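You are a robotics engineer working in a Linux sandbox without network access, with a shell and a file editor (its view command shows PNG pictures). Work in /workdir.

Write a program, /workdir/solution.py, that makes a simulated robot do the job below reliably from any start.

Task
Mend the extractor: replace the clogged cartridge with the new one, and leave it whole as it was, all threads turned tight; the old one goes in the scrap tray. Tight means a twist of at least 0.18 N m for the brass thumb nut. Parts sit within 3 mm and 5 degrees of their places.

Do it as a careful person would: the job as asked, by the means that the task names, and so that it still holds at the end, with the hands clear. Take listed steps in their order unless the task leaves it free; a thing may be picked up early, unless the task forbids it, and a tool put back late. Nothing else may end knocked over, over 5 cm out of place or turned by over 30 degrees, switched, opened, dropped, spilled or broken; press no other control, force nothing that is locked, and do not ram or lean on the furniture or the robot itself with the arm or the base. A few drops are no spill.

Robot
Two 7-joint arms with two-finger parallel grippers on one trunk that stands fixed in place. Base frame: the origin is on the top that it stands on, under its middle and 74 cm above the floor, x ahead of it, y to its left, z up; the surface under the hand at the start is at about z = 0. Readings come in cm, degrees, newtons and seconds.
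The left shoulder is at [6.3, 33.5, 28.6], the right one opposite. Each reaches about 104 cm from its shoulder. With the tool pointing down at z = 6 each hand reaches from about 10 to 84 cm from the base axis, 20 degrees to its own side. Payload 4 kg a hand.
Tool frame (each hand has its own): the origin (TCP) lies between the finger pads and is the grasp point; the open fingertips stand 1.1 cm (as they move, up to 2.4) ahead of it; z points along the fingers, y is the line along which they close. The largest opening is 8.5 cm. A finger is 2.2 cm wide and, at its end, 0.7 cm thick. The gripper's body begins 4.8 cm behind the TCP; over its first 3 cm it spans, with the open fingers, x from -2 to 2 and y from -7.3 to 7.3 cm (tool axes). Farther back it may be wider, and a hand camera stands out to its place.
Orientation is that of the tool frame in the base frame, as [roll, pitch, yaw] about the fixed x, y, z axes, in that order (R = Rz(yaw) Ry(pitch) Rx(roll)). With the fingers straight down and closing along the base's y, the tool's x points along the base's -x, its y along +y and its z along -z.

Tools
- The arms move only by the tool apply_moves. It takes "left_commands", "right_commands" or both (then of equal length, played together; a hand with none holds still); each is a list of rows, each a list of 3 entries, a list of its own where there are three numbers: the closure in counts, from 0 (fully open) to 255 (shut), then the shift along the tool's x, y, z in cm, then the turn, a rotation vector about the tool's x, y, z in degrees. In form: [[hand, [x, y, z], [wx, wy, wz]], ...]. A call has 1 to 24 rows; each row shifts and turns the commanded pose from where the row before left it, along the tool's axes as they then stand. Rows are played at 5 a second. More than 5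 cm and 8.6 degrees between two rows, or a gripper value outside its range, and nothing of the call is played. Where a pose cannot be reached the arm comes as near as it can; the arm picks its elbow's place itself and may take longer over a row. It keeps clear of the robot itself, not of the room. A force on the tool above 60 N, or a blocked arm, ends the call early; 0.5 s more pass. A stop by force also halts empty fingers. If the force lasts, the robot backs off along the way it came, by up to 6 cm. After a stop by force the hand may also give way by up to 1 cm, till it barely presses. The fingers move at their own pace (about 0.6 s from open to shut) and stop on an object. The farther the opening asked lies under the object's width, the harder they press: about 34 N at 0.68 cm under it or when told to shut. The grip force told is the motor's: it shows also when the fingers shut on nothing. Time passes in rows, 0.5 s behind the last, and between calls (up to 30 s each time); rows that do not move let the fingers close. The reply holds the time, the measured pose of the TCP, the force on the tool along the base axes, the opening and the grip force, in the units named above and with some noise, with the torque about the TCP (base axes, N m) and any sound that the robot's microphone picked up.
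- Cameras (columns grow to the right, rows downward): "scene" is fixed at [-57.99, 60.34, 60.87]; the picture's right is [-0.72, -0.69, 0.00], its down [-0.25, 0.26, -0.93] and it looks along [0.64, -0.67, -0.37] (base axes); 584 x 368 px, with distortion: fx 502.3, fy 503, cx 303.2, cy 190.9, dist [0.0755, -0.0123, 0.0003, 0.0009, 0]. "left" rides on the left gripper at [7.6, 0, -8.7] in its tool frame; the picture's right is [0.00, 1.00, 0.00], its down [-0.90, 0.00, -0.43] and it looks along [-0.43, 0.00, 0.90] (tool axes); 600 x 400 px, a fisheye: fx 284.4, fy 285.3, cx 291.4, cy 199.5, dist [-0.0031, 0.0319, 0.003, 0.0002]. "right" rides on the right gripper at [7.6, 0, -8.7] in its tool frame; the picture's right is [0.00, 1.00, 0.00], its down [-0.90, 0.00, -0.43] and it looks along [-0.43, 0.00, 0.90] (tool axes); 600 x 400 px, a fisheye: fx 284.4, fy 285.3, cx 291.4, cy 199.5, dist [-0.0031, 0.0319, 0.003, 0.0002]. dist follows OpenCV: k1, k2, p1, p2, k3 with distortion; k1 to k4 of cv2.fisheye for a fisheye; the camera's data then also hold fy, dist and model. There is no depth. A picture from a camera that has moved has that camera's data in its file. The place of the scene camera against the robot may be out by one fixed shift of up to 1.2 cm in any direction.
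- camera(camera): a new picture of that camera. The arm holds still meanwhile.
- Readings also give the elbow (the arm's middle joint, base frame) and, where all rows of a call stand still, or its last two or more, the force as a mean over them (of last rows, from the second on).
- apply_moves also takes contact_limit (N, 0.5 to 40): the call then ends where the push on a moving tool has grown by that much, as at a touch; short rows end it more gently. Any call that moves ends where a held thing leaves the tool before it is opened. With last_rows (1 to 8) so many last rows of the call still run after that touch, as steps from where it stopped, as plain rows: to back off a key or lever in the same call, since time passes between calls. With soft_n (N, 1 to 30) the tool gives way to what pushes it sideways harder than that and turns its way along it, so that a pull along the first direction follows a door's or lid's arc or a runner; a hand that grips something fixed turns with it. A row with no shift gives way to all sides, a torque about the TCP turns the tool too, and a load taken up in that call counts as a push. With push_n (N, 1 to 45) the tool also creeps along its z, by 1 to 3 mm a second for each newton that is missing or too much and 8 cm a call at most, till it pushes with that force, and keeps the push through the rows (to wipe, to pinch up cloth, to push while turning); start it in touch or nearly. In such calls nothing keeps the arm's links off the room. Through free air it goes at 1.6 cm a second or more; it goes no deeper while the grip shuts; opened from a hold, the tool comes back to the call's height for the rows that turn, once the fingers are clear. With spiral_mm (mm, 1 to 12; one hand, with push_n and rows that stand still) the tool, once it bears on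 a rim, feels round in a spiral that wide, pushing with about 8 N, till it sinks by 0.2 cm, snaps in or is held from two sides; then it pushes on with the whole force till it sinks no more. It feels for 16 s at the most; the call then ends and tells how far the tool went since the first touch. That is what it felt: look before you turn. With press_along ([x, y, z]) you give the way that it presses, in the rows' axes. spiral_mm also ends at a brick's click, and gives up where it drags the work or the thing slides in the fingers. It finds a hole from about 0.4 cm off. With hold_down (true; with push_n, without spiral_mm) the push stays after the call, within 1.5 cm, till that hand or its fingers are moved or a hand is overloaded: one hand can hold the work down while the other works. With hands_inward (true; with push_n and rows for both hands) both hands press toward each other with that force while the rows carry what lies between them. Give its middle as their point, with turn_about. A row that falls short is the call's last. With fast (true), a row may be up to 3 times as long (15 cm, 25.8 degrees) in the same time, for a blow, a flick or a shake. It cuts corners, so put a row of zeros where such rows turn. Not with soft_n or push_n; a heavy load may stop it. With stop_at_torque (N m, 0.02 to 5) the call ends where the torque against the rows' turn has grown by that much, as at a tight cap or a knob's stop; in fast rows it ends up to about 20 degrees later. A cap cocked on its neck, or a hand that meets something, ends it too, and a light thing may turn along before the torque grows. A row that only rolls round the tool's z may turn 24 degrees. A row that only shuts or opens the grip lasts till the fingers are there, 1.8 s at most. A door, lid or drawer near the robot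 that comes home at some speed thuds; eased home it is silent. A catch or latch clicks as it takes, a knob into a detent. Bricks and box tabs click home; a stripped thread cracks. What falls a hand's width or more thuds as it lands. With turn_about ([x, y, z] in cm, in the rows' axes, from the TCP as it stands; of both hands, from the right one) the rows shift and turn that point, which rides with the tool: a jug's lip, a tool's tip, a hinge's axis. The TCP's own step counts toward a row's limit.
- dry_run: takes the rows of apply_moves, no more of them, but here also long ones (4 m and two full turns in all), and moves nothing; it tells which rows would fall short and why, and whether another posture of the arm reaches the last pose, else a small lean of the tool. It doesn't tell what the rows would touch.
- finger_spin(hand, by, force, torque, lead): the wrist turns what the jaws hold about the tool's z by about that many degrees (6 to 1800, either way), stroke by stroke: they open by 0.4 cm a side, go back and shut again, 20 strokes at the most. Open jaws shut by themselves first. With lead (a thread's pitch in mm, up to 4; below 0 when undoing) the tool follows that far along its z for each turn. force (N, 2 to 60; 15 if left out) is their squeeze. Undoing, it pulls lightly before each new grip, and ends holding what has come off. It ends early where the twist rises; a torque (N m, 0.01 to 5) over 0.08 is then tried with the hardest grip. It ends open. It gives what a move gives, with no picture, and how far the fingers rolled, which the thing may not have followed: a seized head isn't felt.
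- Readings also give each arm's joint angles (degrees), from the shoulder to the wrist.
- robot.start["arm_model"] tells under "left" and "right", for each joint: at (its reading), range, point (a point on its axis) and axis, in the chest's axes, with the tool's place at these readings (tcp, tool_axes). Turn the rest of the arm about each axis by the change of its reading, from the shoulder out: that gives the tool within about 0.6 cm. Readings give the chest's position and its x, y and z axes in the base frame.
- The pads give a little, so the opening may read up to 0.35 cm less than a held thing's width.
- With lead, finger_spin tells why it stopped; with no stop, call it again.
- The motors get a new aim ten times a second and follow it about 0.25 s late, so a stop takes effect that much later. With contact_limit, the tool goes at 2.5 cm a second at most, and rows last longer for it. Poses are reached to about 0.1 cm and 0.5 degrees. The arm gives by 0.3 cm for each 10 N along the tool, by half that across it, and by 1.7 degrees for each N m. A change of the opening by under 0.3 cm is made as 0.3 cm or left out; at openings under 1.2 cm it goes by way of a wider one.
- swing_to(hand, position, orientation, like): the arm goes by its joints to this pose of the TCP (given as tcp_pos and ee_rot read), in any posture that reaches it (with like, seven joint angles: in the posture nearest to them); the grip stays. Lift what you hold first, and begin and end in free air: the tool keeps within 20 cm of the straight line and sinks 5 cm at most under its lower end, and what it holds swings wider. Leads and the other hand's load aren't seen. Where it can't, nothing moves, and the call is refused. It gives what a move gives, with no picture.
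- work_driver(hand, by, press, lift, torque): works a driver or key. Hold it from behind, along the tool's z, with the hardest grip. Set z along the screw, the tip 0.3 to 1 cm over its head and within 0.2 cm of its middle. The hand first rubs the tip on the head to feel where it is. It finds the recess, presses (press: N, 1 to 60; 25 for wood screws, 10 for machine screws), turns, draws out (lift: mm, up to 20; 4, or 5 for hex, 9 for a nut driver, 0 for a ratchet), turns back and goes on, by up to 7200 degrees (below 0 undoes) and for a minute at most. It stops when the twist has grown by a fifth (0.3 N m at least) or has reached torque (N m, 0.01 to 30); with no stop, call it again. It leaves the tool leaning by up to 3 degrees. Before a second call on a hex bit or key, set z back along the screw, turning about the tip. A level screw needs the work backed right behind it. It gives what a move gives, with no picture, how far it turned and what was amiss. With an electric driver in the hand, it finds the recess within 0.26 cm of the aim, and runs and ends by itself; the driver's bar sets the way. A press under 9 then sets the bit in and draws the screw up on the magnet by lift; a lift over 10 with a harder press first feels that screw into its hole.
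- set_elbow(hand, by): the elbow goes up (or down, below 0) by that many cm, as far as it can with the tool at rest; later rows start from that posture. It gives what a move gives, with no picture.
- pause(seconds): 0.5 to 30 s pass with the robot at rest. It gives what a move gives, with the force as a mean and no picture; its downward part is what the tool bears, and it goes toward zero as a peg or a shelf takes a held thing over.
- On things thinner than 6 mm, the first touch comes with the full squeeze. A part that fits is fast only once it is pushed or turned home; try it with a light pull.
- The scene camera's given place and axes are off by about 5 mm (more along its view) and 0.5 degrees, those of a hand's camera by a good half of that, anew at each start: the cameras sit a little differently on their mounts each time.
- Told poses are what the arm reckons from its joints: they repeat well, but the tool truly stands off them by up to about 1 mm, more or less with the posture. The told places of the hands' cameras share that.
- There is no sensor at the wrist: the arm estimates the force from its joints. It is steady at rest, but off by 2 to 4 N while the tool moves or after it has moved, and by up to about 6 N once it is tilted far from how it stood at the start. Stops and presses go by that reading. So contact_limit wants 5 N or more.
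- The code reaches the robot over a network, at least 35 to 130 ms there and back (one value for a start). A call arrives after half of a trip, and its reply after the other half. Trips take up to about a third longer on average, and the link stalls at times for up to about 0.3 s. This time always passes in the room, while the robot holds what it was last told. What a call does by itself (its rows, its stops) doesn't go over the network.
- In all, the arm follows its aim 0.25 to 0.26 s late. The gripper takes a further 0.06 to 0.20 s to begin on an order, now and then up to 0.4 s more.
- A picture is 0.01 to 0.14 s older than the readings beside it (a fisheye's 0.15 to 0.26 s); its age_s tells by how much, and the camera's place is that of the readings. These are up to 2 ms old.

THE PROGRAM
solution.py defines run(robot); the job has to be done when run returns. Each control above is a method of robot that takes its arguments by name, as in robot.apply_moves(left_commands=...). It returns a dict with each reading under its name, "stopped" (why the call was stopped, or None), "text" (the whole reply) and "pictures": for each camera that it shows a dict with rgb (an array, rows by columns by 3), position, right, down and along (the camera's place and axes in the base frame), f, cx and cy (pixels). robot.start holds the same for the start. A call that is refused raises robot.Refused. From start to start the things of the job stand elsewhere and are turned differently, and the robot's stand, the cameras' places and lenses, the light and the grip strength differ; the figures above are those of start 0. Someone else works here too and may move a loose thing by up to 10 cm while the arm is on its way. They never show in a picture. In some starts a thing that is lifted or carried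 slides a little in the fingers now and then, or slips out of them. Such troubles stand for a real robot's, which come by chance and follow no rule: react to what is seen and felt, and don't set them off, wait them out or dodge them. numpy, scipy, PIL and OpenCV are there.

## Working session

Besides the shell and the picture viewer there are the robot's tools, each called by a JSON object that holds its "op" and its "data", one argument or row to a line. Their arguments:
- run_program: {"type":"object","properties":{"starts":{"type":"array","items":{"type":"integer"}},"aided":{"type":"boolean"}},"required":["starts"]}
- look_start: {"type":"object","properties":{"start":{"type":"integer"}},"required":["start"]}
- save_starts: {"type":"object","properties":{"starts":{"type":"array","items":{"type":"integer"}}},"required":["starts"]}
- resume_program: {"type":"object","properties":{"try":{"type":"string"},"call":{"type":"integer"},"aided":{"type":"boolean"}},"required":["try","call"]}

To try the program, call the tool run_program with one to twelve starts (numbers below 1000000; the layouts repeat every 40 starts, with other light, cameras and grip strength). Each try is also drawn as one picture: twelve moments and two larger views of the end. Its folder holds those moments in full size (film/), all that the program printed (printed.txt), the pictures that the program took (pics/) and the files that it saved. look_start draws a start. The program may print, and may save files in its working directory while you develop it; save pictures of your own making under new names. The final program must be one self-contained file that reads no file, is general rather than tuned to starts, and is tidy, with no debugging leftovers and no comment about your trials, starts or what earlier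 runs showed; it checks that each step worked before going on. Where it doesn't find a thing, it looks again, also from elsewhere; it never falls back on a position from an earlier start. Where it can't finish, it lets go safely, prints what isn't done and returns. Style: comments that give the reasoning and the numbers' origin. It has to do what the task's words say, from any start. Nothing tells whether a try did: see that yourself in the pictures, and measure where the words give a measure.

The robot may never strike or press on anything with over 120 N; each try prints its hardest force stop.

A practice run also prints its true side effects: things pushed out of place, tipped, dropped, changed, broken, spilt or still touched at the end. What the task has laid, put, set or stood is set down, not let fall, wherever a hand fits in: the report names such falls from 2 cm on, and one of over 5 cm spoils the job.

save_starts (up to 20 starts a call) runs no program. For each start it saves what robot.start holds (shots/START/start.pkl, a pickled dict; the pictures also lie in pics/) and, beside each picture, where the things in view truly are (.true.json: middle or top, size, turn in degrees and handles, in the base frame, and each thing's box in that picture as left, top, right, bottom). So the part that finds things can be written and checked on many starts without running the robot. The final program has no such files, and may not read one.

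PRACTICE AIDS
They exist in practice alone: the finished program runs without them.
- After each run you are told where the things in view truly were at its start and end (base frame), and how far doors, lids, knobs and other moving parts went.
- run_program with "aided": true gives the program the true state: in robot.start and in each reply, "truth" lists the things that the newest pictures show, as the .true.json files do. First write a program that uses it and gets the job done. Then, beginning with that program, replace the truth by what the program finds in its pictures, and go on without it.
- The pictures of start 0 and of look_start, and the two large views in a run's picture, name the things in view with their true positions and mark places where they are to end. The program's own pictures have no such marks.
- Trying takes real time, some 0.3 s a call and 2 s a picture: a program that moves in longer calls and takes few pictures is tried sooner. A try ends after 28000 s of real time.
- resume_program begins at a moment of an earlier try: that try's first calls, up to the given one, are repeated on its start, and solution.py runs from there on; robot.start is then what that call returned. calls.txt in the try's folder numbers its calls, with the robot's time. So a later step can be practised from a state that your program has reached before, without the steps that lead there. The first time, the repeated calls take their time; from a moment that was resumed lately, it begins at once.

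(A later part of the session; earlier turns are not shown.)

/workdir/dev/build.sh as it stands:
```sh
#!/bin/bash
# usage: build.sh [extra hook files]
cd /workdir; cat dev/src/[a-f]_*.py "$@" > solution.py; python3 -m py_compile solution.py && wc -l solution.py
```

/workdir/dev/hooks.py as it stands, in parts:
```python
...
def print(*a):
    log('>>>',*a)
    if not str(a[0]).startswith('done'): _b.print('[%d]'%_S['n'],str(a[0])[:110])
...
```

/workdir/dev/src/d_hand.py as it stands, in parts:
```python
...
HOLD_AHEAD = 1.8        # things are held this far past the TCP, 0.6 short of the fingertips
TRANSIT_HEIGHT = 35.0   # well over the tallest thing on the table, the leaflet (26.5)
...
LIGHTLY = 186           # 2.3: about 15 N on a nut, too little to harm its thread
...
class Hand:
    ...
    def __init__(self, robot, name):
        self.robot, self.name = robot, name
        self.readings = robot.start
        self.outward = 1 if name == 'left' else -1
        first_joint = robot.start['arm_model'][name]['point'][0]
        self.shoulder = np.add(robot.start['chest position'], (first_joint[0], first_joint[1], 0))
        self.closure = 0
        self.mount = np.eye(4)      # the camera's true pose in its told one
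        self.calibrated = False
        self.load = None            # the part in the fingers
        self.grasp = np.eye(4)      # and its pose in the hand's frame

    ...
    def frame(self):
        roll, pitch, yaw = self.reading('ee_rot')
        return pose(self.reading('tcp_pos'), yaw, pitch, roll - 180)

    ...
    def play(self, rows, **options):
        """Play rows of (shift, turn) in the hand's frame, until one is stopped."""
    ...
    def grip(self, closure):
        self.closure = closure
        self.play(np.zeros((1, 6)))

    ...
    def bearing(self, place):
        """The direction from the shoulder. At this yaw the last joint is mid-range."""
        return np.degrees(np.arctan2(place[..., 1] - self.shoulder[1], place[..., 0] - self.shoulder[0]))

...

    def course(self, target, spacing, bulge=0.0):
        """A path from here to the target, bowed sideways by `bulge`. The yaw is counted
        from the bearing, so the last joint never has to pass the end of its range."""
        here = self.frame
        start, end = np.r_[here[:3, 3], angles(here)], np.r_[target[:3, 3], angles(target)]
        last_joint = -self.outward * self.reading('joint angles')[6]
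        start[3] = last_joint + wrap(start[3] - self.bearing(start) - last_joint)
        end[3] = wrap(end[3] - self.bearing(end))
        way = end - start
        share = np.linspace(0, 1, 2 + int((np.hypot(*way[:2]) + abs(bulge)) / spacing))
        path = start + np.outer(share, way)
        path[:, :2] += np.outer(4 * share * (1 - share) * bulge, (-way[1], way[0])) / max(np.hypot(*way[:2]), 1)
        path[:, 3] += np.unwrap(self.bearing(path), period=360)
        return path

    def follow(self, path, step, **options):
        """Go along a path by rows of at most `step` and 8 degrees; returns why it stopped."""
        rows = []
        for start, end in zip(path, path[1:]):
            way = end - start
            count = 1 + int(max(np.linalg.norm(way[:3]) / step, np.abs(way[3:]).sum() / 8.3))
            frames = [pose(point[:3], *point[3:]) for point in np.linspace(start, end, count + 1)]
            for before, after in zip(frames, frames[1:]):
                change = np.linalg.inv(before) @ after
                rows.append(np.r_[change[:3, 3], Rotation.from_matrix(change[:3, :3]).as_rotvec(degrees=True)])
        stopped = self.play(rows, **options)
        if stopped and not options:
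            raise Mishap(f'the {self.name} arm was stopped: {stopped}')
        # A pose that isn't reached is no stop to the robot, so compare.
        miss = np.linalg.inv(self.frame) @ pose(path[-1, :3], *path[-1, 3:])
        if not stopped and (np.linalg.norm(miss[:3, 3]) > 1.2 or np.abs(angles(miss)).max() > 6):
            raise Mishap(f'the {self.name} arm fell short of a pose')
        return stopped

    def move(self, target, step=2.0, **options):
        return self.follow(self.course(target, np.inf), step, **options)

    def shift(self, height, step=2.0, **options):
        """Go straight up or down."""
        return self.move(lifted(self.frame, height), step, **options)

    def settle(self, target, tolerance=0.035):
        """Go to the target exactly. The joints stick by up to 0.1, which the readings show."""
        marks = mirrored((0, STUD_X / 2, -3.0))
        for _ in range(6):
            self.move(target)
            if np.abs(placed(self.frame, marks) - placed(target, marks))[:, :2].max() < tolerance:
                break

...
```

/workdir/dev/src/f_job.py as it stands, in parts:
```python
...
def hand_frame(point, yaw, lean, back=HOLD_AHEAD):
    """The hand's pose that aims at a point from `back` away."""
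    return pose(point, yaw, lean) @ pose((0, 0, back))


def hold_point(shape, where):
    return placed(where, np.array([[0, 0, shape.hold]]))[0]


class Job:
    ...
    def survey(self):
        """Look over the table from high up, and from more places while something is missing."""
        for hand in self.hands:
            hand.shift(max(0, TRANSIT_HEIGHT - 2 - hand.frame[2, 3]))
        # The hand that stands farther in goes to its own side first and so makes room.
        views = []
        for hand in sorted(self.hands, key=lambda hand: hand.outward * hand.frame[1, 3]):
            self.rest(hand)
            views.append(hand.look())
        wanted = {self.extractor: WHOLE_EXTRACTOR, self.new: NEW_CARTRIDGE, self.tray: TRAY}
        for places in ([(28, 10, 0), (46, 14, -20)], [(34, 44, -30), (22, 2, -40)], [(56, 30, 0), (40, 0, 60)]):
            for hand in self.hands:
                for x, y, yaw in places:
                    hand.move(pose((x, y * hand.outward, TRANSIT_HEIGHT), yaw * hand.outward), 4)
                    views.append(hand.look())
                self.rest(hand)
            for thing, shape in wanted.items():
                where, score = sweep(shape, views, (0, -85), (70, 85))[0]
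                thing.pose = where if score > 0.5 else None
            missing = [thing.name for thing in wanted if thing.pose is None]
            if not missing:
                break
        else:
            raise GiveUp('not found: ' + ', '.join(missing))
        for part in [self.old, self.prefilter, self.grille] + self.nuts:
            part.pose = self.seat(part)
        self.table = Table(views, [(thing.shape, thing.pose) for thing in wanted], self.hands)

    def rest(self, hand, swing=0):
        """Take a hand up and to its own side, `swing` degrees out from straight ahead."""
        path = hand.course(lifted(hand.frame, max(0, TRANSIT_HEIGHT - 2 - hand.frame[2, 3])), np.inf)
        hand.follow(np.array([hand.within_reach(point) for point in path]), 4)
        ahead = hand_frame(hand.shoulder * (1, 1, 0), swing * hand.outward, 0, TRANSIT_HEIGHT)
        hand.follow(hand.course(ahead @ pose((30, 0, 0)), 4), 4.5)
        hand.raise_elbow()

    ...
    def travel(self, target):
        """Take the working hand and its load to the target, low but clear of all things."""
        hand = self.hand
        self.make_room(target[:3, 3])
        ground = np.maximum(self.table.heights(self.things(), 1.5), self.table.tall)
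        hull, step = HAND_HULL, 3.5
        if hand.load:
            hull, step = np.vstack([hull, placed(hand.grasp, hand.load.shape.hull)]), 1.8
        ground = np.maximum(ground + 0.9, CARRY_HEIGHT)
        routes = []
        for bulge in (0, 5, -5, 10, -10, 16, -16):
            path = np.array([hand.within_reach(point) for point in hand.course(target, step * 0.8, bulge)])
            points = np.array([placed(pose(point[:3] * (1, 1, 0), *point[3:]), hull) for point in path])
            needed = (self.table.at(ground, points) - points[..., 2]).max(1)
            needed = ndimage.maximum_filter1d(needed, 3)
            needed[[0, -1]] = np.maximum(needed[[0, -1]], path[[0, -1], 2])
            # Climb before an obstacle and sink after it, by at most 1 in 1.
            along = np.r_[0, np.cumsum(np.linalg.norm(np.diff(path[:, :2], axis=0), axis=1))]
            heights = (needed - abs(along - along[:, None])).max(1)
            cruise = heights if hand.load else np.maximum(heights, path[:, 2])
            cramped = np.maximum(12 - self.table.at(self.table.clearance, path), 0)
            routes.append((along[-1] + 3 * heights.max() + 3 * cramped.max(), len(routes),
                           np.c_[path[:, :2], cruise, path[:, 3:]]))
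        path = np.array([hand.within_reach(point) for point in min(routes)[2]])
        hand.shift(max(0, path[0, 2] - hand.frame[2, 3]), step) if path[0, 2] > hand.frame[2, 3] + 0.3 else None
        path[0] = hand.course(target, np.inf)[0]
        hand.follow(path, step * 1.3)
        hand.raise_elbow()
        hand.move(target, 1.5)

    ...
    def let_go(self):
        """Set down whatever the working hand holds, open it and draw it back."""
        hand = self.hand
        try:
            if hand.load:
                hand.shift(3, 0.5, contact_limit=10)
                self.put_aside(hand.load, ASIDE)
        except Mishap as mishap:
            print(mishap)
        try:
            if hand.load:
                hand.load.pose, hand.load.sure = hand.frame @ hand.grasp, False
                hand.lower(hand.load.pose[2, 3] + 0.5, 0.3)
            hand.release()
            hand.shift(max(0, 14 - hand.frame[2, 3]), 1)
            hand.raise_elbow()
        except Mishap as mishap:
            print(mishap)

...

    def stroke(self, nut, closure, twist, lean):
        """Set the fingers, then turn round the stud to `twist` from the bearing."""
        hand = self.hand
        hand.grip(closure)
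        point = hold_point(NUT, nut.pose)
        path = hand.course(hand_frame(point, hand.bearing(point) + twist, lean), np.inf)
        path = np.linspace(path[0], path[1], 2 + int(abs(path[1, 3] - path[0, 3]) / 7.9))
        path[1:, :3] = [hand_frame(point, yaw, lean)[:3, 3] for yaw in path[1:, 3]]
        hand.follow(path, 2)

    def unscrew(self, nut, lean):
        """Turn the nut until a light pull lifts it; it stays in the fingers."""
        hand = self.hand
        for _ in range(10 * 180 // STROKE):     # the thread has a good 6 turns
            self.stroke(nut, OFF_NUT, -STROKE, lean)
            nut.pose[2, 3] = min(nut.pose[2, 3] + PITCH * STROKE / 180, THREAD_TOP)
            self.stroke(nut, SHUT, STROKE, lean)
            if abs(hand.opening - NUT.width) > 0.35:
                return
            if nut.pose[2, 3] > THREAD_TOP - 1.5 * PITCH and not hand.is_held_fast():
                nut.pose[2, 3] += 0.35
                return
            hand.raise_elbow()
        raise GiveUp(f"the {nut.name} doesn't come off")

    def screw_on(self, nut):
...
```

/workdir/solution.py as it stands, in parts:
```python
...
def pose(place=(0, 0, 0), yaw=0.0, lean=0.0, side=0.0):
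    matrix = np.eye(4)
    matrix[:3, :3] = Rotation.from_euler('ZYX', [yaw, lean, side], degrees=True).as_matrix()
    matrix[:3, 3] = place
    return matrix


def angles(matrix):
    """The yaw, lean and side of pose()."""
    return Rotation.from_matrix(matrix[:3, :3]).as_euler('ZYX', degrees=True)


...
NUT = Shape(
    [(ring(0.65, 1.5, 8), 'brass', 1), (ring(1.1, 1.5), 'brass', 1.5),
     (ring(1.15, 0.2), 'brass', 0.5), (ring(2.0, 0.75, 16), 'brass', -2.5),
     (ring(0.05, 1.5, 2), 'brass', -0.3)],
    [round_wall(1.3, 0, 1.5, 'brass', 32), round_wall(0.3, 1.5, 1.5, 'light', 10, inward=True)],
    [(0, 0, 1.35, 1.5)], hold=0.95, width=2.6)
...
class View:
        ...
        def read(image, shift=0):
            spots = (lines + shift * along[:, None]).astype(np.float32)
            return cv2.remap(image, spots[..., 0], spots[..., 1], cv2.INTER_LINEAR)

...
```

```bash
cd /workdir; python3 - <<'EOF'
import re
p='dev/src/d_hand.py'; s=open(p).read()
s=s.replace("""        self.closure = 0
        self.mount""","""        self.closure = 0
        self.aim = self.frame       # where the last path was meant to end
        self.mount""")
s=s.replace("""    def course(self, target, spacing, bulge=0.0):
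        \"\"\"A path from here to the target, bowed sideways by `bulge`. The yaw is counted
        from the bearing, so the last joint never has to pass the end of its range.\"\"\"
        here = self.frame
""","""    def course(self, target, spacing=np.inf, bulge=0.0, here=None):
        \"\"\"A path from here to the target, bowed sideways by `bulge`. The yaw is counted
        from the bearing, so the last joint never has to pass the end of its range.\"\"\"
        here = self.frame if here is None else here
""")
s=s.replace("""        stopped = self.play(rows, **options)
        if stopped and not options:""","""        stopped = self.play(rows, **options)
        self.aim = self.frame if stopped else frames[-1]
        if stopped and not options:""")
s=s.replace("miss = np.linalg.inv(self.frame) @ pose(path[-1, :3], *path[-1, 3:])\n        if not stopped and (np.linalg.norm(miss[:3, 3]) > 1.2 or np.abs(angles(miss)).max() > 6):","miss = np.linalg.inv(self.frame) @ self.aim\n        if np.linalg.norm(miss[:3, 3]) > 1.2 or np.abs(angles(miss)).max() > 6:")
s=s.replace("self.course(target, np.inf)","self.course(target)")
s=s.replace("""    def settle(self""","""    def rise_to(self, height, step=2.0):
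        if height > self.frame[2, 3] + 0.3:
            self.shift(height - self.frame[2, 3], step)

    def settle(self""")
open(p,'w').write(s)
p='dev/src/f_job.py'; s=open(p).read()
s=s.replace("hand.shift(max(0, path[0, 2] - hand.frame[2, 3]), step) if path[0, 2] > hand.frame[2, 3] + 0.3 else None","hand.rise_to(path[0, 2], step)")
s=s.replace("hand.shift(max(0, TRANSIT_HEIGHT - 2 - hand.frame[2, 3]))","hand.rise_to(TRANSIT_HEIGHT - 2)")
s=s.replace("hand.shift(max(0, 14 - hand.frame[2, 3]), 1)","hand.rise_to(14, 1)")
s=s.replace("hand.course(target, np.inf)","hand.course(target)").replace("hand.frame[2, 3])), np.inf)","hand.frame[2, 3])))")
a=s.index("    def stroke(self"); b=s.index("    def unscrew(")
s=s[:a]+'''    def stroke(self, nut, closure, twist, lean):
        """Set the fingers, then turn round the stud to `twist` from the bearing."""
        hand = self.hand
        # Rows count from the commanded pose, and a gripped nut holds the hand a little off it.
        here = hand.aim if hand.closure >= LIGHTLY else hand.frame
        hand.grip(closure)
        self.centre(nut)
        point = hold_point(NUT, nut.pose)
        start, end = hand.course(hand_frame(point, hand.bearing(point) + twist, lean), here=here)
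        path = np.linspace(start, end, 2 + int(np.abs(end - start)[3:].sum() / 8))
        shares = np.linspace(1, 0, len(path))[:, None]
        arc = np.array([pose(point, *turn)[:3] @ (0, 0, HOLD_AHEAD, 1) for turn in path[:, 3:]])
        path[:, :3] = arc + shares * (start[:3] - arc[0])
        hand.follow(path, 2)
        self.centre(nut)

    def centre(self, nut):
        """The arm gives until a gripped nut is midway between the pads. Felt in two
        directions, this puts the stud right to about 0.02."""
        hand = self.hand
        if hand.closure >= LIGHTLY and hand.opening > NUT.width - 0.3:
            aside = hold_point(NUT, np.linalg.inv(hand.frame) @ nut.pose)[1]
            nut.pose[:2, 3] -= aside * hand.frame[:2, 1]

'''+s[b:]
open(p,'w').write(s)
EOF
dev/build.sh dev/hooks.py; python3 -c "import ast;ast.parse(open('solution.py').read())"; grep -n "np.inf)" dev/src/*.py
```

```text
1491 solution.py
```

{"op": "run_program", "data": {
  "starts": [17,4],
  "aided": true
}}

```text
start 17: the program ran to its end; ended at 719 s after 506 calls; force stops 0; side effects: none; picture: runs/016_start17/film.png
truly, at the start (base frame, cm): new cartridge middle [18.0, 0.0, 1.5], turned 26.0 degrees; blue prefilter middle [30.0, -25.0, 4.5], turned -90.0 degrees; black grille middle [30.0, -25.0, 6.9], turned -90.0 degrees; brass thumb nut middle [30.0, -15.8, 7.0], turned -90.0 degrees; brass thumb nut middle [30.0, -34.2, 7.0], turned -90.0 degrees; scrap tray top [21.2, -52.7, 0.4], turned -109.0 degrees; blue paint jar middle [68.0, -56.0, 5.1], turned -106.0 degrees; red paint jar middle [50.0, 11.0, 5.1], turned -74.0 degrees; leaflet middle [61.1, -24.3, 13.3], turned -85.0 degrees; scrap tray middle [21.2, -52.7, 1.5], turned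 -109.0 degrees; green paint jar middle [38.0, -85.0, 5.1], turned -79.0 degrees; dried pour middle [59.0, -77.0, 0.9], turned -93.0 degrees; orange paint jar middle [68.0, 8.0, 5.1], turned -110.0 degrees
truly, at the end (base frame, cm): new cartridge middle [18.0, 0.0, 1.5], turned 26.0 degrees; blue prefilter middle [30.0, -25.0, 4.5], turned -90.0 degrees; black grille middle [30.0, 16.1, 1.2], turned -26.0 degrees; brass thumb nut middle [32.0, -7.9, 0.8], turned -114.0 degrees; brass thumb nut middle [36.0, -44.0, 0.8], turned -147.0 degrees; scrap tray top [21.2, -52.7, 0.4], turned -109.0 degrees; blue paint jar middle [24.0, 37.0, 5.1], turned -102.0 degrees; purple paint jar middle [40.0, 36.0, 5.1], turned -100.0 degrees; leaflet middle [61.1, -24.3, 13.3], turned -85.0 degrees; scrap tray middle [21.2, -52.7, 1.5], turned -109.0 degrees
[317] the grille is no longer where it was
[323] searching for the grille
[335] the grille is no longer where it was
[380] the prefilter is no longer where it was
[391] the prefilter is no longer where it was
[402] the prefilter is no longer where it was
[413] the prefilter is no longer where it was
[424] the prefilter is no longer where it was
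[435] the prefilter is no longer where it was
[446] the prefilter is no longer where it was
[457] the prefilter is no longer where it was
[468] the prefilter is no longer where it was
[479] the prefilter is no longer where it was
[490] the prefilter is no longer where it was
[501] the prefilter is no longer where it was
[503] Stopped: the prefilter can't be put on the table. Not done: put the prefilter on the table; put the old cartri
cpu 23

start 4: the program ran to its end; ended at 635 s after 396 calls; force stops 0; side effects: grille on the floor; picture: runs/016_start4/film.png
truly, at the start (base frame, cm): new cartridge middle [28.6, 51.6, 1.5], turned -150.0 degrees; blue prefilter middle [30.0, 15.0, 4.5], turned -90.0 degrees; black grille middle [30.0, 15.0, 6.9], turned -90.0 degrees; brass thumb nut middle [30.0, 24.2, 7.0], turned -90.0 degrees; brass thumb nut middle [30.0, 5.8, 7.0], turned -90.0 degrees; scrap tray top [27.0, -20.9, 0.4], turned -100.0 degrees; leaflet middle [52.3, 13.7, 13.3], turned -88.0 degrees; red paint jar middle [50.0, 51.0, 5.1], turned -74.0 degrees; orange paint jar middle [68.0, 48.0, 5.1], turned -110.0 degrees; purple paint jar middle [40.0, 76.0, 5.1], turned -100.0 degrees; blue paint jar middle [68.0, -16.0, 5.1], turned -106.0 degrees; dried pour middle [63.0, 70.0, 0.9], turned -95.0 degrees
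truly, at the end (base frame, cm): new cartridge middle [28.6, 51.6, 1.5], turned -150.0 degrees; blue prefilter middle [30.0, 15.0, 4.5], turned -90.0 degrees; black grille middle [-19.9, 14.1, -72.8], turned 126.0 degrees; brass thumb nut middle [20.2, -2.5, 0.8], turned 179.0 degrees; brass thumb nut middle [28.2, -4.3, 0.8], turned -127.0 degrees; scrap tray top [27.0, -20.9, 0.4], turned -100.0 degrees; green paint jar middle [38.0, -45.0, 5.1], turned -79.0 degrees; yellow paint jar middle [23.0, -47.0, 5.1], turned -85.0 degrees; leaflet middle [52.3, 13.7, 13.3], turned -88.0 degrees; scrap tray middle [27.0, -20.9, 1.5], turned -100.0 degrees; red paint jar middle [50.0, 51.0, 5.1], turned -74.0 degrees; dried pour middle [59.0, -37.0, 0.9], turned -93.0 degrees
[348] searching for the grille
[392] Stopped: the grille is not to be found. Not done: put the grille on the table; put the prefilter on the table;
cpu 16
```

```bash
cd /workdir; awk '/# bring grille/{f=1} f' runs/016_start4/log.txt | head -75 | cut -c1-210
```

```text
# bring grille on the table
   = grasp left [0 0]
# locate grille
  315 l apply n8 c130  t528 [ 29.99  14.87  21.79 -36.8    0.1    0.  ] F [1.7, 0.5, -1.3] Mz 0.06 w 4.14 0.1 el70 q7 -2 
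  316 l apply n1 c130  t528 [ 29.98  14.86  21.68 -36.9    0.2    0.2 ] F [2.3, 0.0, 0.4] Mz 0.09 w 4.14 0.0 el70 q7 -2 
  317 l apply n1 c130  t529 [ 29.98  14.86  21.69 -36.9    0.2    0.2 ] F [2.3, 0.0, 0.3] Mz 0.09 w 4.14 0.1 el70 q7 -2 
  318 LOOK left
    fit WHOLE_EXTRACTOR sight_extractor [ 30.01  14.9    0.   -90.01   0.     0.  ] share 1.00 moved [0.   0.03 0.   0.04 0.   0.  ] 
    climb GRILLE confirm [ 30.5   14.62   5.7  -90.99   0.     0.  ] score 0.97
    fit GRILLE confirm [ 30.01  14.9    5.7  -90.01   0.     0.  ] share 0.98 moved [-0.49  0.29  0.    0.97  0.    0.  ] 
   = confirm grille [ 30.01  14.9    5.7  -90.01   0.     0.  ] True TRUE [30.0, 15.0, 6.9] y-90.0 t0 ERR [ 0.01 -0.1  -0.05]
   = locate grille [ 30.01  14.9    5.7  -90.01   0.     0.  ] None TRUE [30.0, 15.0, 6.9] y-90.0 t0 ERR [ 0.01 -0.1  -0.05]
   = grasp left [0 0]
# pick_up grille 0 0
  319 l apply n5 c130  t531 [30.02 14.88 21.65 -0.1   0.   -0.3 ] F [-0.2, -0.5, -0.3] Mz -0.01 w 4.14 0.1 el70 q7 -37 
  320 l apply n6 c130  t533 [30.06 14.91 13.94 -0.3  -0.1   0.2 ] F [0.3, 0.3, -1.1] Mz 0.06 w 4.14 0.1 el69 q7 -40 
  321 l apply n1 c130  t534 [30.06 14.92 13.93 -0.3  -0.1   0.1 ] F [-0.1, 0.4, -1.0] Mz 0.07 w 4.14 0.1 el69 q7 -40 
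  322 LOOK left
    fit WHOLE_EXTRACTOR sight_extractor [ 30.02  14.89   0.   -90.03   0.     0.  ] share 1.00 moved [ 0.01 -0.01  0.   -0.02  0.    0.  ] 
    climb GRILLE confirm [ 30.45  14.9    5.7  -90.35   0.     0.  ] score 0.94
    fit GRILLE confirm [ 30.02  14.89   5.7  -90.1    0.     0.  ] share 1.00 moved [-0.43 -0.01  0.    0.25  0.    0.  ] 
   = confirm grille [ 30.02  14.89   5.7  -90.1    0.     0.  ] True TRUE [30.0, 15.0, 6.9] y-90.0 t0 ERR [ 0.02 -0.11 -0.05]
  323 l apply n2 c130  t535 [29.99 14.91 10.94  0.2   0.    0.2 ] F [0.6, -0.7, -0.5] Mz 0.18 w 4.14 0.1 el68 q7 -41 
  324 l apply n7 c130 ['contact_limit'] t537 [30.01 14.95  8.87  0.2   0.    0.2 ] F [1.4, -1.0, -0.6] Mz 0.13 w 4.14 0.0 el68 q7 -42 
  325 l apply n1 c130  t538 [30.07 14.86  8.99 -0.3   0.    0.2 ] F [0.6, 0.5, -1.2] Mz 0.11 w 4.14 0.2 el68 q7 -42 
  326 l apply n1 c130  t538 [29.96 14.82  8.97 -0.3  -0.2  -0.2 ] F [1.0, 0.3, -0.3] Mz 0.05 w 4.14 0.0 el68 q7 -41 
  327 l apply n1 c130  t539 [30.07 14.98  9.02  0.1   0.3   0.  ] F [0.5, -1.1, -1.9] Mz 0.06 w 4.14 0.0 el68 q7 -41 
  328 l apply n1 c130  t540 [29.97 14.83  8.94  0.1  -0.1  -0.1 ] F [-0.3, 0.3, 0.0] Mz -0.03 w 4.14 0.2 el68 q7 -42 
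  329 l apply n1 c130  t541 [30.05 14.93  8.91 -0.4  -0.1  -0.1 ] F [1.4, -0.2, -1.3] Mz 0.0 w 4.14 0.0 el68 q7 -41 
  330 l apply n1 c130  t542 [30.04 14.92  8.9   0.1  -0.1  -0.1 ] F [0.8, -0.7, -1.7] Mz -0.01 w 4.14 0.0 el68 q7 -42 
  331 l apply n1 c255  t543 [30.05 14.91  8.91  0.1  -0.1   0.  ] F [-0.4, -1.6, 0.0] Mz 0.02 w 2.55 41.7 el68 q7 -42 
  332 l apply n7 c255 ['contact_limit'] t545 [29.99 14.89 11.51  0.1  -0.1  -0.1 ] F [-0.8, -1.2, -2.9] Mz -0.08 w 2.55 41.6 el69 q7 -41 
  333 l apply n1 c255  t546 [30.01 14.87 11.58  0.1  -0.1  -0.1 ] F [-0.6, -0.4, -1.7] Mz -0.07 w 2.55 41.5 el69 q7 -41 
  334 LOOK left
    fit GRILLE inspect_load [ 30.    14.81   8.41 -90.03  -0.2    0.05] share 0.94 moved [ 0.03 -0.05  0.04  0.07 -0.1   0.05] 
   = load grille G [ -0.01  -0.05  -3.17 -90.13  -0.1   -0.05] P [ 30.    14.81   8.41 -90.03  -0.2    0.05] TRUE [30.0, 14.9, 9.5] y-90.0 t0 ERR [ 0.   -0.08  0.06]
# put_aside grille on the table
  335 l apply n22 c255  t551 [  5.27  10.27  17.99 -72.9    0.    -0.1 ] F [1.4, -1.0, -2.6] Mz -0.16 w 2.55 41.9 el71 q7 -19 
  336 l apply n21 c255  t556 [ -20.05   14.1     7.01 -144.     -0.2    -0.3 ] F [1.0, 1.2, -3.2] Mz 0.06 w 2.55 42.1 el64 q7 -40 
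  337 l apply n1 c255  t556 [ -19.96   13.98    7.08 -143.8     0.2    -0.2 ] F [0.0, 0.0, -1.5] Mz 0.14 w 2.55 41.8 el64 q7 -40 
  338 l apply n1 c255  t557 [ -20.     14.      7.08 -143.9     0.2    -0.2 ] F [0.3, -1.2, -2.5] Mz 0.15 w 2.55 41.9 el64 q7 -40 
  339 LOOK left
    fit GRILLE inspect_load [-20.04  13.99   3.89 125.89  -0.11  -0.23] share 0.96 moved [-0.02 -0.08 -0.02 -0.08  0.19  0.01] 
   = load grille G [  0.05  -0.    -3.19 -90.21   0.09  -0.03] P [-20.04  13.99   3.89 125.89  -0.11  -0.23] TRUE [-20.0, 14.0, 5.0] y126.0 t0 ERR [-0.04 -0.02  0.04]
# set_down
  340 l apply n7 c255 ['contact_limit'] t559 [ -19.97   13.98    4.4  -143.9     0.2    -0.2 ] F [0.6, -0.9, -3.3] Mz 0.14 w 2.55 42.0 el63 q7 -44 
  341 l apply n9 c255 ['contact_limit'] t562 [ -19.95   14.01    3.04 -143.9     0.3    -0.2 ] F [0.2, 0.1, -2.6] Mz -0.05 w 2.55 41.9 el62 q7 -47 
  342 l apply n1 c130  t563 [ -19.95   14.      3.05 -143.9     0.3    -0.2 ] F [0.3, 0.0, -1.7] Mz -0.05 w 4.1 0.0 el62 q7 -47 ['heard: thud, thud']
  343 l apply n4 c130  t564 [ -19.93   13.96    6.07 -143.8     0.1    -0.1 ] F [0.2, -0.7, -1.7] Mz -0.22 w 4.1 0.0 el64 q7 -42 
# locate grille
  344 l apply n3 c130  t565 [ -19.96   14.02   15.99 -143.9     0.      0.  ] F [0.1, 0.5, -0.9] Mz -0.15 w 4.1 0.1 el68 q7 -26 
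  345 l apply n1 c130  t566 [ -19.96   14.04   15.94 -143.8     0.2    -0.1 ] F [-0.4, 0.1, -0.8] Mz -0.13 w 4.1 0.0 el68 q7 -26 
  346 l apply n1 c130  t567 [ -20.06   14.     15.98 -143.8     0.2    -0.1 ] F [-0.4, -0.1, -2.0] Mz -0.19 w 4.1 0.0 el68 q7 -26 
  347 l apply n1 c130  t568 [ -20.06   14.     15.98 -143.8     0.2    -0.1 ] F [-0.4, -0.1, -2.0] Mz -0.18 w 4.1 0.0 el68 q7 -26 
  348 LOOK left
    climb GRILLE confirm [-20.02  13.84   0.   129.04   0.     0.  ] score -0.18
    fit GRILLE confirm [-19.97  13.87   0.   127.61   0.     0.  ] share 0.05 moved [ 0.05  0.03  0.   -1.43  0.    0.  ] 
   = confirm grille [-19.99  14.     0.   125.89   0.     0.  ] False TRUE [-19.9, 14.1, -72.8] y126.0 t0 ERR [-0.09 -0.1  73.95]
>>> searching for the grille
  349 l apply n1 c130  t568 [ -20.02   13.97   16.95 -143.8     0.1    -0.1 ] F [-0.2, -0.5, -1.8] Mz -0.13 w 4.1 0.0 el68 q7 -25 
  350 l apply n6 c130  t570 [-19.93  13.99  16.99 171.1    0.     0.5 ] F [-0.6, 0.1, -1.3] Mz 0.03 w 4.1 0.1 el66 q7 10 
  351 l set_e n0 c130 ['by'] t572 [-19.92  13.99  17.   171.3    0.     0.5 ] F [-0.3, 0.0, -1.0] Mz -0.03 w 4.1 0.0 el69 q7 27 ['left hand out of reach, approached as far as the arm can: row 1']
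  352 l apply n1 c130  t573 [-20.11  14.02  17.01 170.8    0.2   -0.2 ] F [-0.3, -1.2, -0.4] Mz -0.01 w 4.1 0.2 el69 q7 28 
  353 l apply n1 c130  t573 [-20.08  14.03  17.   170.8    0.2   -0.2 ] F [-0.4, -1.2, -0.4] Mz -0.01 w 4.1 0.0 el69 q7 28 
  354 LOOK left
  355 l apply n11 c130  t576 [-19.96  13.96  17.02 -98.4   -0.1   -0.3 ] F [0.3, -2.2, -1.8] Mz -0.02 w 4.1 0.0 el69 q7 -54 
  356 l apply n1 c130  t577 [-19.98  14.08  16.98 -99.1    0.1    0.2 ] F [0.1, -1.5, 0.0] Mz -0.03 w 4.1 0.1 el69 q7 -54 
  357 l apply n1 c130  t578 [-19.97  14.07  16.98 -99.     0.1    0.2 ] F [0.2, -1.5, 0.0] Mz -0.02 w 4.1 0.0 el69 q7 -54 
  358 LOOK left
    climb GRILLE search [-9.25  0.76  5.41 17.29 -3.82 -2.36] score 0.21
    climb GRILLE search [-9.17  0.66  5.3  17.36 -4.43 -0.52] score 0.21
    climb GRILLE search [-10.97   1.65   8.32   7.09  -3.75   5.38] score 0.18
    climb GRILLE search [-11.02   1.48   8.42   5.89  -4.38  10.14] score 0.20
    climb GRILLE search [-20.65  -0.3    2.97  91.89 -22.26   4.92] score 0.15
    climb GRILLE search [-20.65  -0.18   2.98  92.07 -24.     1.49] score 0.18
```

View /workdir/runs/016_start4/film.png

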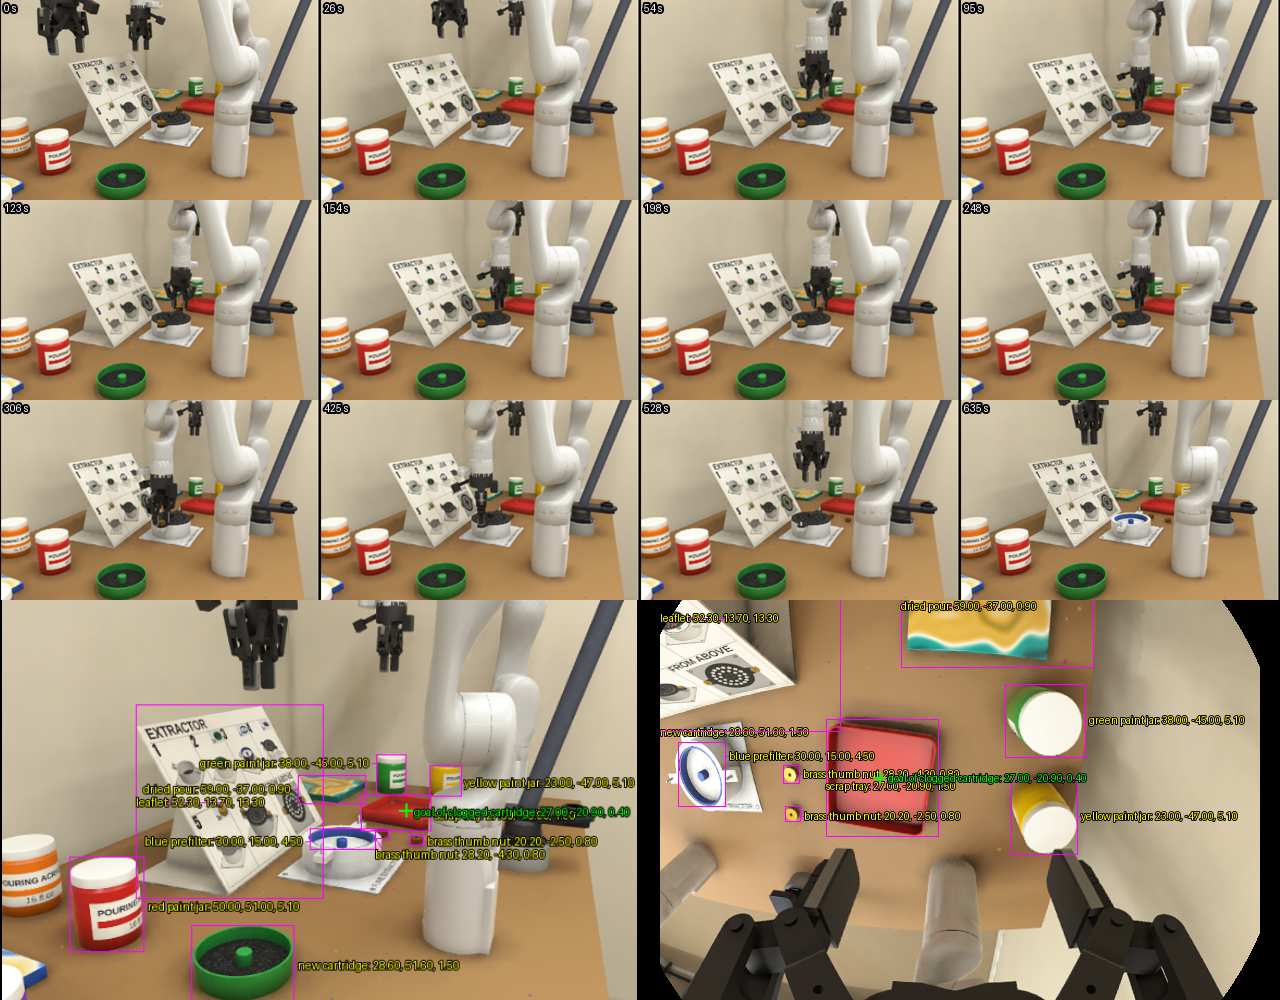

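```bash
cd /workdir; python3 - <<'EOF'
import cv2,numpy as np,glob
a=[cv2.resize(cv2.imread(f'runs/016_start{s}/map.png'),None,fx=1.5,fy=1.5,interpolation=cv2.INTER_NEAREST) for s in (4,17)]
top=np.hstack(a)
f=sorted(glob.glob('runs/016_start4/pics/*.png'))
print([x.split('/')[-1] for x in f])
ims=[cv2.imread(x) for x in f[:6]]
r=np.vstack([np.hstack([cv2.resize(i,(400,267)) for i in ims[k:k+3]]) for k in (0,3)])
cv2.imwrite('dev/m1.png',np.vstack([top,r]))
EOF
```

```text
['000_left.png', '000_right.png', '000_scene.png', '008_right.png', '014_left.png', '018_left.png', '021_left.png', '027_right.png', '031_right.png', '039_left.png', '044_left.png', '049_left.png', '053_left.png', '058_left.png', '063_left.png', '199_left.png', '204_left.png', '214_left.png', '218_left.png', '222_left.png', '344_left.png', '348_left.png', '357_left.png', '362_left.png', '366_left.png', '378_left.png', '384_left.png', '393_left.png', '399_left.png', '403_left.png', '408_left.png', '413_left.png', '417_left.png', '421_left.png', '426_left.png', '430_left.png', '435_left.png', '439_left.png']
```

View /workdir/dev/m1.png

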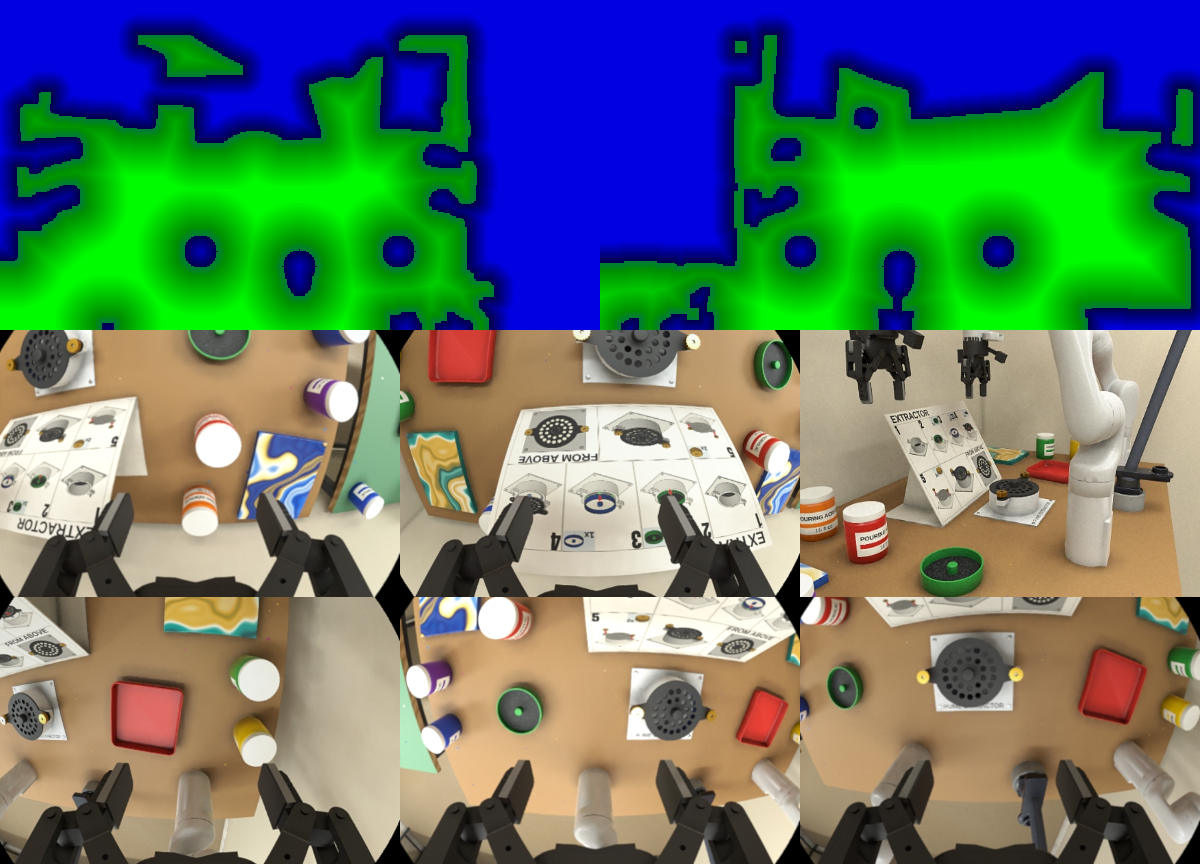

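```bash
cd /workdir; awk '/# bring grille/{f=1} f' runs/016_start17/log.txt | grep -v " apply \| set_e" | head -75 | cut -c1-190
```

```text
# bring grille on the table
   = grasp right [0 0]
# locate grille
  313 LOOK right
    fit WHOLE_EXTRACTOR sight_extractor [ 29.99 -25.17   0.   -90.12   0.     0.  ] share 1.00 moved [-0.    0.03  0.   -0.05  0.    0.  ] 
    climb GRILLE confirm [ 30.48 -25.31   5.7  -91.44   0.     0.  ] score 0.98
    fit GRILLE confirm [ 29.99 -25.18   5.7  -90.2    0.     0.  ] share 0.97 moved [-0.49  0.13  0.    1.24  0.    0.  ] 
   = confirm grille [ 29.99 -25.18   5.7  -90.2    0.     0.  ] True TRUE [30.0, -25.0, 6.9] y-90.0 t0 ERR [-0.01 -0.18 -0.05]
   = locate grille [ 29.99 -25.18   5.7  -90.2    0.     0.  ] None TRUE [30.0, -25.0, 6.9] y-90.0 t0 ERR [-0.01 -0.18 -0.05]
   = grasp right [0 0]
# pick_up grille 0 0
  317 LOOK right
    fit WHOLE_EXTRACTOR sight_extractor [ 29.98 -25.17   0.   -90.08   0.     0.  ] share 0.98 moved [-0.01  0.    0.    0.04  0.    0.  ] 
    climb GRILLE confirm [ 30.48 -25.26   5.7  -91.49   0.     0.  ] score 0.89
    fit GRILLE confirm [ 30.3  -25.18   5.7  -92.46   0.     0.  ] share 0.30 moved [-0.19  0.08  0.   -0.97  0.    0.  ] 
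   = confirm grille [ 29.97 -25.17   5.7  -90.17   0.     0.  ] False TRUE [30.0, -25.0, 6.9] y-90.0 t0 ERR [-0.03 -0.17 -0.05]
>>> the grille is no longer where it was
# let_go
   = grasp right [0 0]
# locate grille
  323 LOOK right
    fit WHOLE_EXTRACTOR sight_extractor [ 30.   -25.15   0.   -90.12   0.     0.  ] share 1.00 moved [ 0.03  0.02  0.   -0.04  0.    0.  ] 
    climb GRILLE confirm [ 30.68 -25.11   5.7  -89.82   0.     0.  ] score 0.95
    fit GRILLE confirm [ 30.42 -24.93   5.7  -90.52   0.     0.  ] share 0.23 moved [-0.26  0.18  0.   -0.7   0.    0.  ] 
   = confirm grille [ 30.   -25.16   5.7  -90.2    0.     0.  ] False TRUE [30.0, -25.0, 6.9] y-90.0 t0 ERR [-0.   -0.16 -0.05]
>>> searching for the grille
  327 LOOK right
  331 LOOK right
    climb GRILLE search [ 30.44 -25.26   5.67  88.91  -1.47  -2.29] score 0.86
    climb GRILLE search [ 30.5  -25.21   5.7   88.78  -0.82  -2.62] score 0.86
    climb GRILLE search [ 30.4  -25.37   5.44  88.4   -2.94  -1.21] score 0.85
    climb GRILLE search [ 30.42 -25.25   5.4   88.03  -3.33  -1.94] score 0.86
    climb GRILLE search [ 30.31 -25.17   5.04  88.81  -2.22   0.53] score 0.86
    climb GRILLE search [ 30.33 -25.14   5.02  88.97  -2.22   0.33] score 0.87
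    climb GRILLE search [ 30.47 -25.14   5.7   89.26  -0.19  -2.57] score 0.86
    climb GRILLE search [ 30.53 -25.1    5.68  89.84   0.4   -1.91] score 0.87
    climb GRILLE search [ 31.21 -27.76   3.25  68.41 -13.5   20.02] score 0.72
    climb GRILLE search [ 31.2  -27.82   3.31  68.54 -13.15  19.88] score 0.75
    climb GRILLE search [ 31.11 -27.67   2.99  68.81 -11.56  18.43] score 0.72
    climb GRILLE search [ 31.18 -27.78   3.21  68.79 -12.56  19.05] score 0.72
    fit GRILLE refine [ 29.99 -25.16   5.68  89.86   0.01   0.16] share 0.99 moved [-0.34 -0.03  0.66  0.89  2.23 -0.16] 
   = locate grille [ 29.99 -25.16   5.68  89.86   0.01   0.16] None TRUE [30.0, -25.0, 6.9] y-90.0 t0 ERR [-0.01 -0.16 -0.07]
   = grasp right [180   0]
# pick_up grille 180 0
  335 LOOK right
    fit WHOLE_EXTRACTOR sight_extractor [ 29.99 -25.15   0.   -90.11   0.     0.  ] share 0.98 moved [-0.01  0.    0.    0.    0.    0.  ] 
    climb GRILLE confirm [ 30.52 -25.36   5.68  88.54   0.02   0.16] score 0.92
    fit GRILLE confirm [ 30.32 -25.3    5.68  87.22   0.02   0.16] share 0.30 moved [-0.2   0.06  0.   -1.32  0.   -0.  ] 
   = confirm grille [ 29.98 -25.16   5.68  89.87   0.01   0.16] False TRUE [30.0, -25.0, 6.9] y-90.0 t0 ERR [-0.02 -0.16 -0.07]
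>>> the grille is no longer where it was
# let_go
   = grasp right [180   0]
# locate grille
  341 LOOK right
    fit WHOLE_EXTRACTOR sight_extractor [ 29.98 -25.16   0.   -90.13   0.     0.  ] share 1.00 moved [-0.01 -0.01  0.   -0.01  0.    0.  ] 
    climb GRILLE confirm [ 30.54 -25.38   5.68  88.83   0.01   0.16] score 0.95
    fit GRILLE confirm [ 29.99 -25.17   5.68  89.85   0.01   0.16] share 0.98 moved [-0.56  0.22  0.    1.03 -0.    0.  ] 
   = confirm grille [ 29.99 -25.17   5.68  89.85   0.01   0.16] True TRUE [30.0, -25.0, 6.9] y-90.0 t0 ERR [-0.01 -0.17 -0.07]
   = locate grille [ 29.99 -25.17   5.68  89.85   0.01   0.16] None TRUE [30.0, -25.0, 6.9] y-90.0 t0 ERR [-0.01 -0.17 -0.07]
   = grasp right [180   0]
# pick_up grille 180 0
  345 LOOK right
    fit WHOLE_EXTRACTOR sight_extractor [ 29.99 -25.16   0.   -90.09   0.     0.  ] share 0.99 moved [ 0.01 -0.    0.    0.03  0.    0.  ] 
    climb GRILLE confirm [ 30.38 -25.29   5.68  88.11   0.02   0.16] score 0.92
    fit GRILLE confirm [ 29.99 -25.16   5.68  89.84   0.01   0.16] share 1.00 moved [-0.39  0.13  0.    1.73 -0.    0.  ] 
   = confirm grille [ 29.99 -25.16   5.68  89.84   0.01   0.16] True TRUE [30.0, -25.0, 6.9] y-90.0 t0 ERR [-0.01 -0.16 -0.07]
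  356 LOOK right
    fit GRILLE inspect_load [ 30.02 -25.23   8.29  89.93   0.05  -0.02] share 0.99 moved [-0.   -0.07  0.04  0.1   0.04 -0.18] 
   = load grille G [-0.01 -0.07 -3.3  90.23  0.05  0.28] P [ 30.02 -25.23   8.29  89.93   0.05  -0.02] TRUE [30.0, -25.1, 9.4] y-90.0 t0 ERR [ 0.02 -0.13  0.04]
# put_aside grille on the table
# rest left 30
  363 LOOK right
    fit GRILLE inspect_load [ 30.04  15.86   3.84 154.18  -0.04  -0.13] share 1.00 moved [-0.04 -0.1   0.    0.05 -0.09  0.09] 
   = load grille G [-0.11 -0.08 -3.3  90.28 -0.04  0.37] P [ 30.04  15.86   3.84 154.18  -0.04  -0.13] TRUE [30.0, 16.0, 4.9] y-26.0 t0 ERR [ 0.04 -0.14  0.09]
# set_down
```

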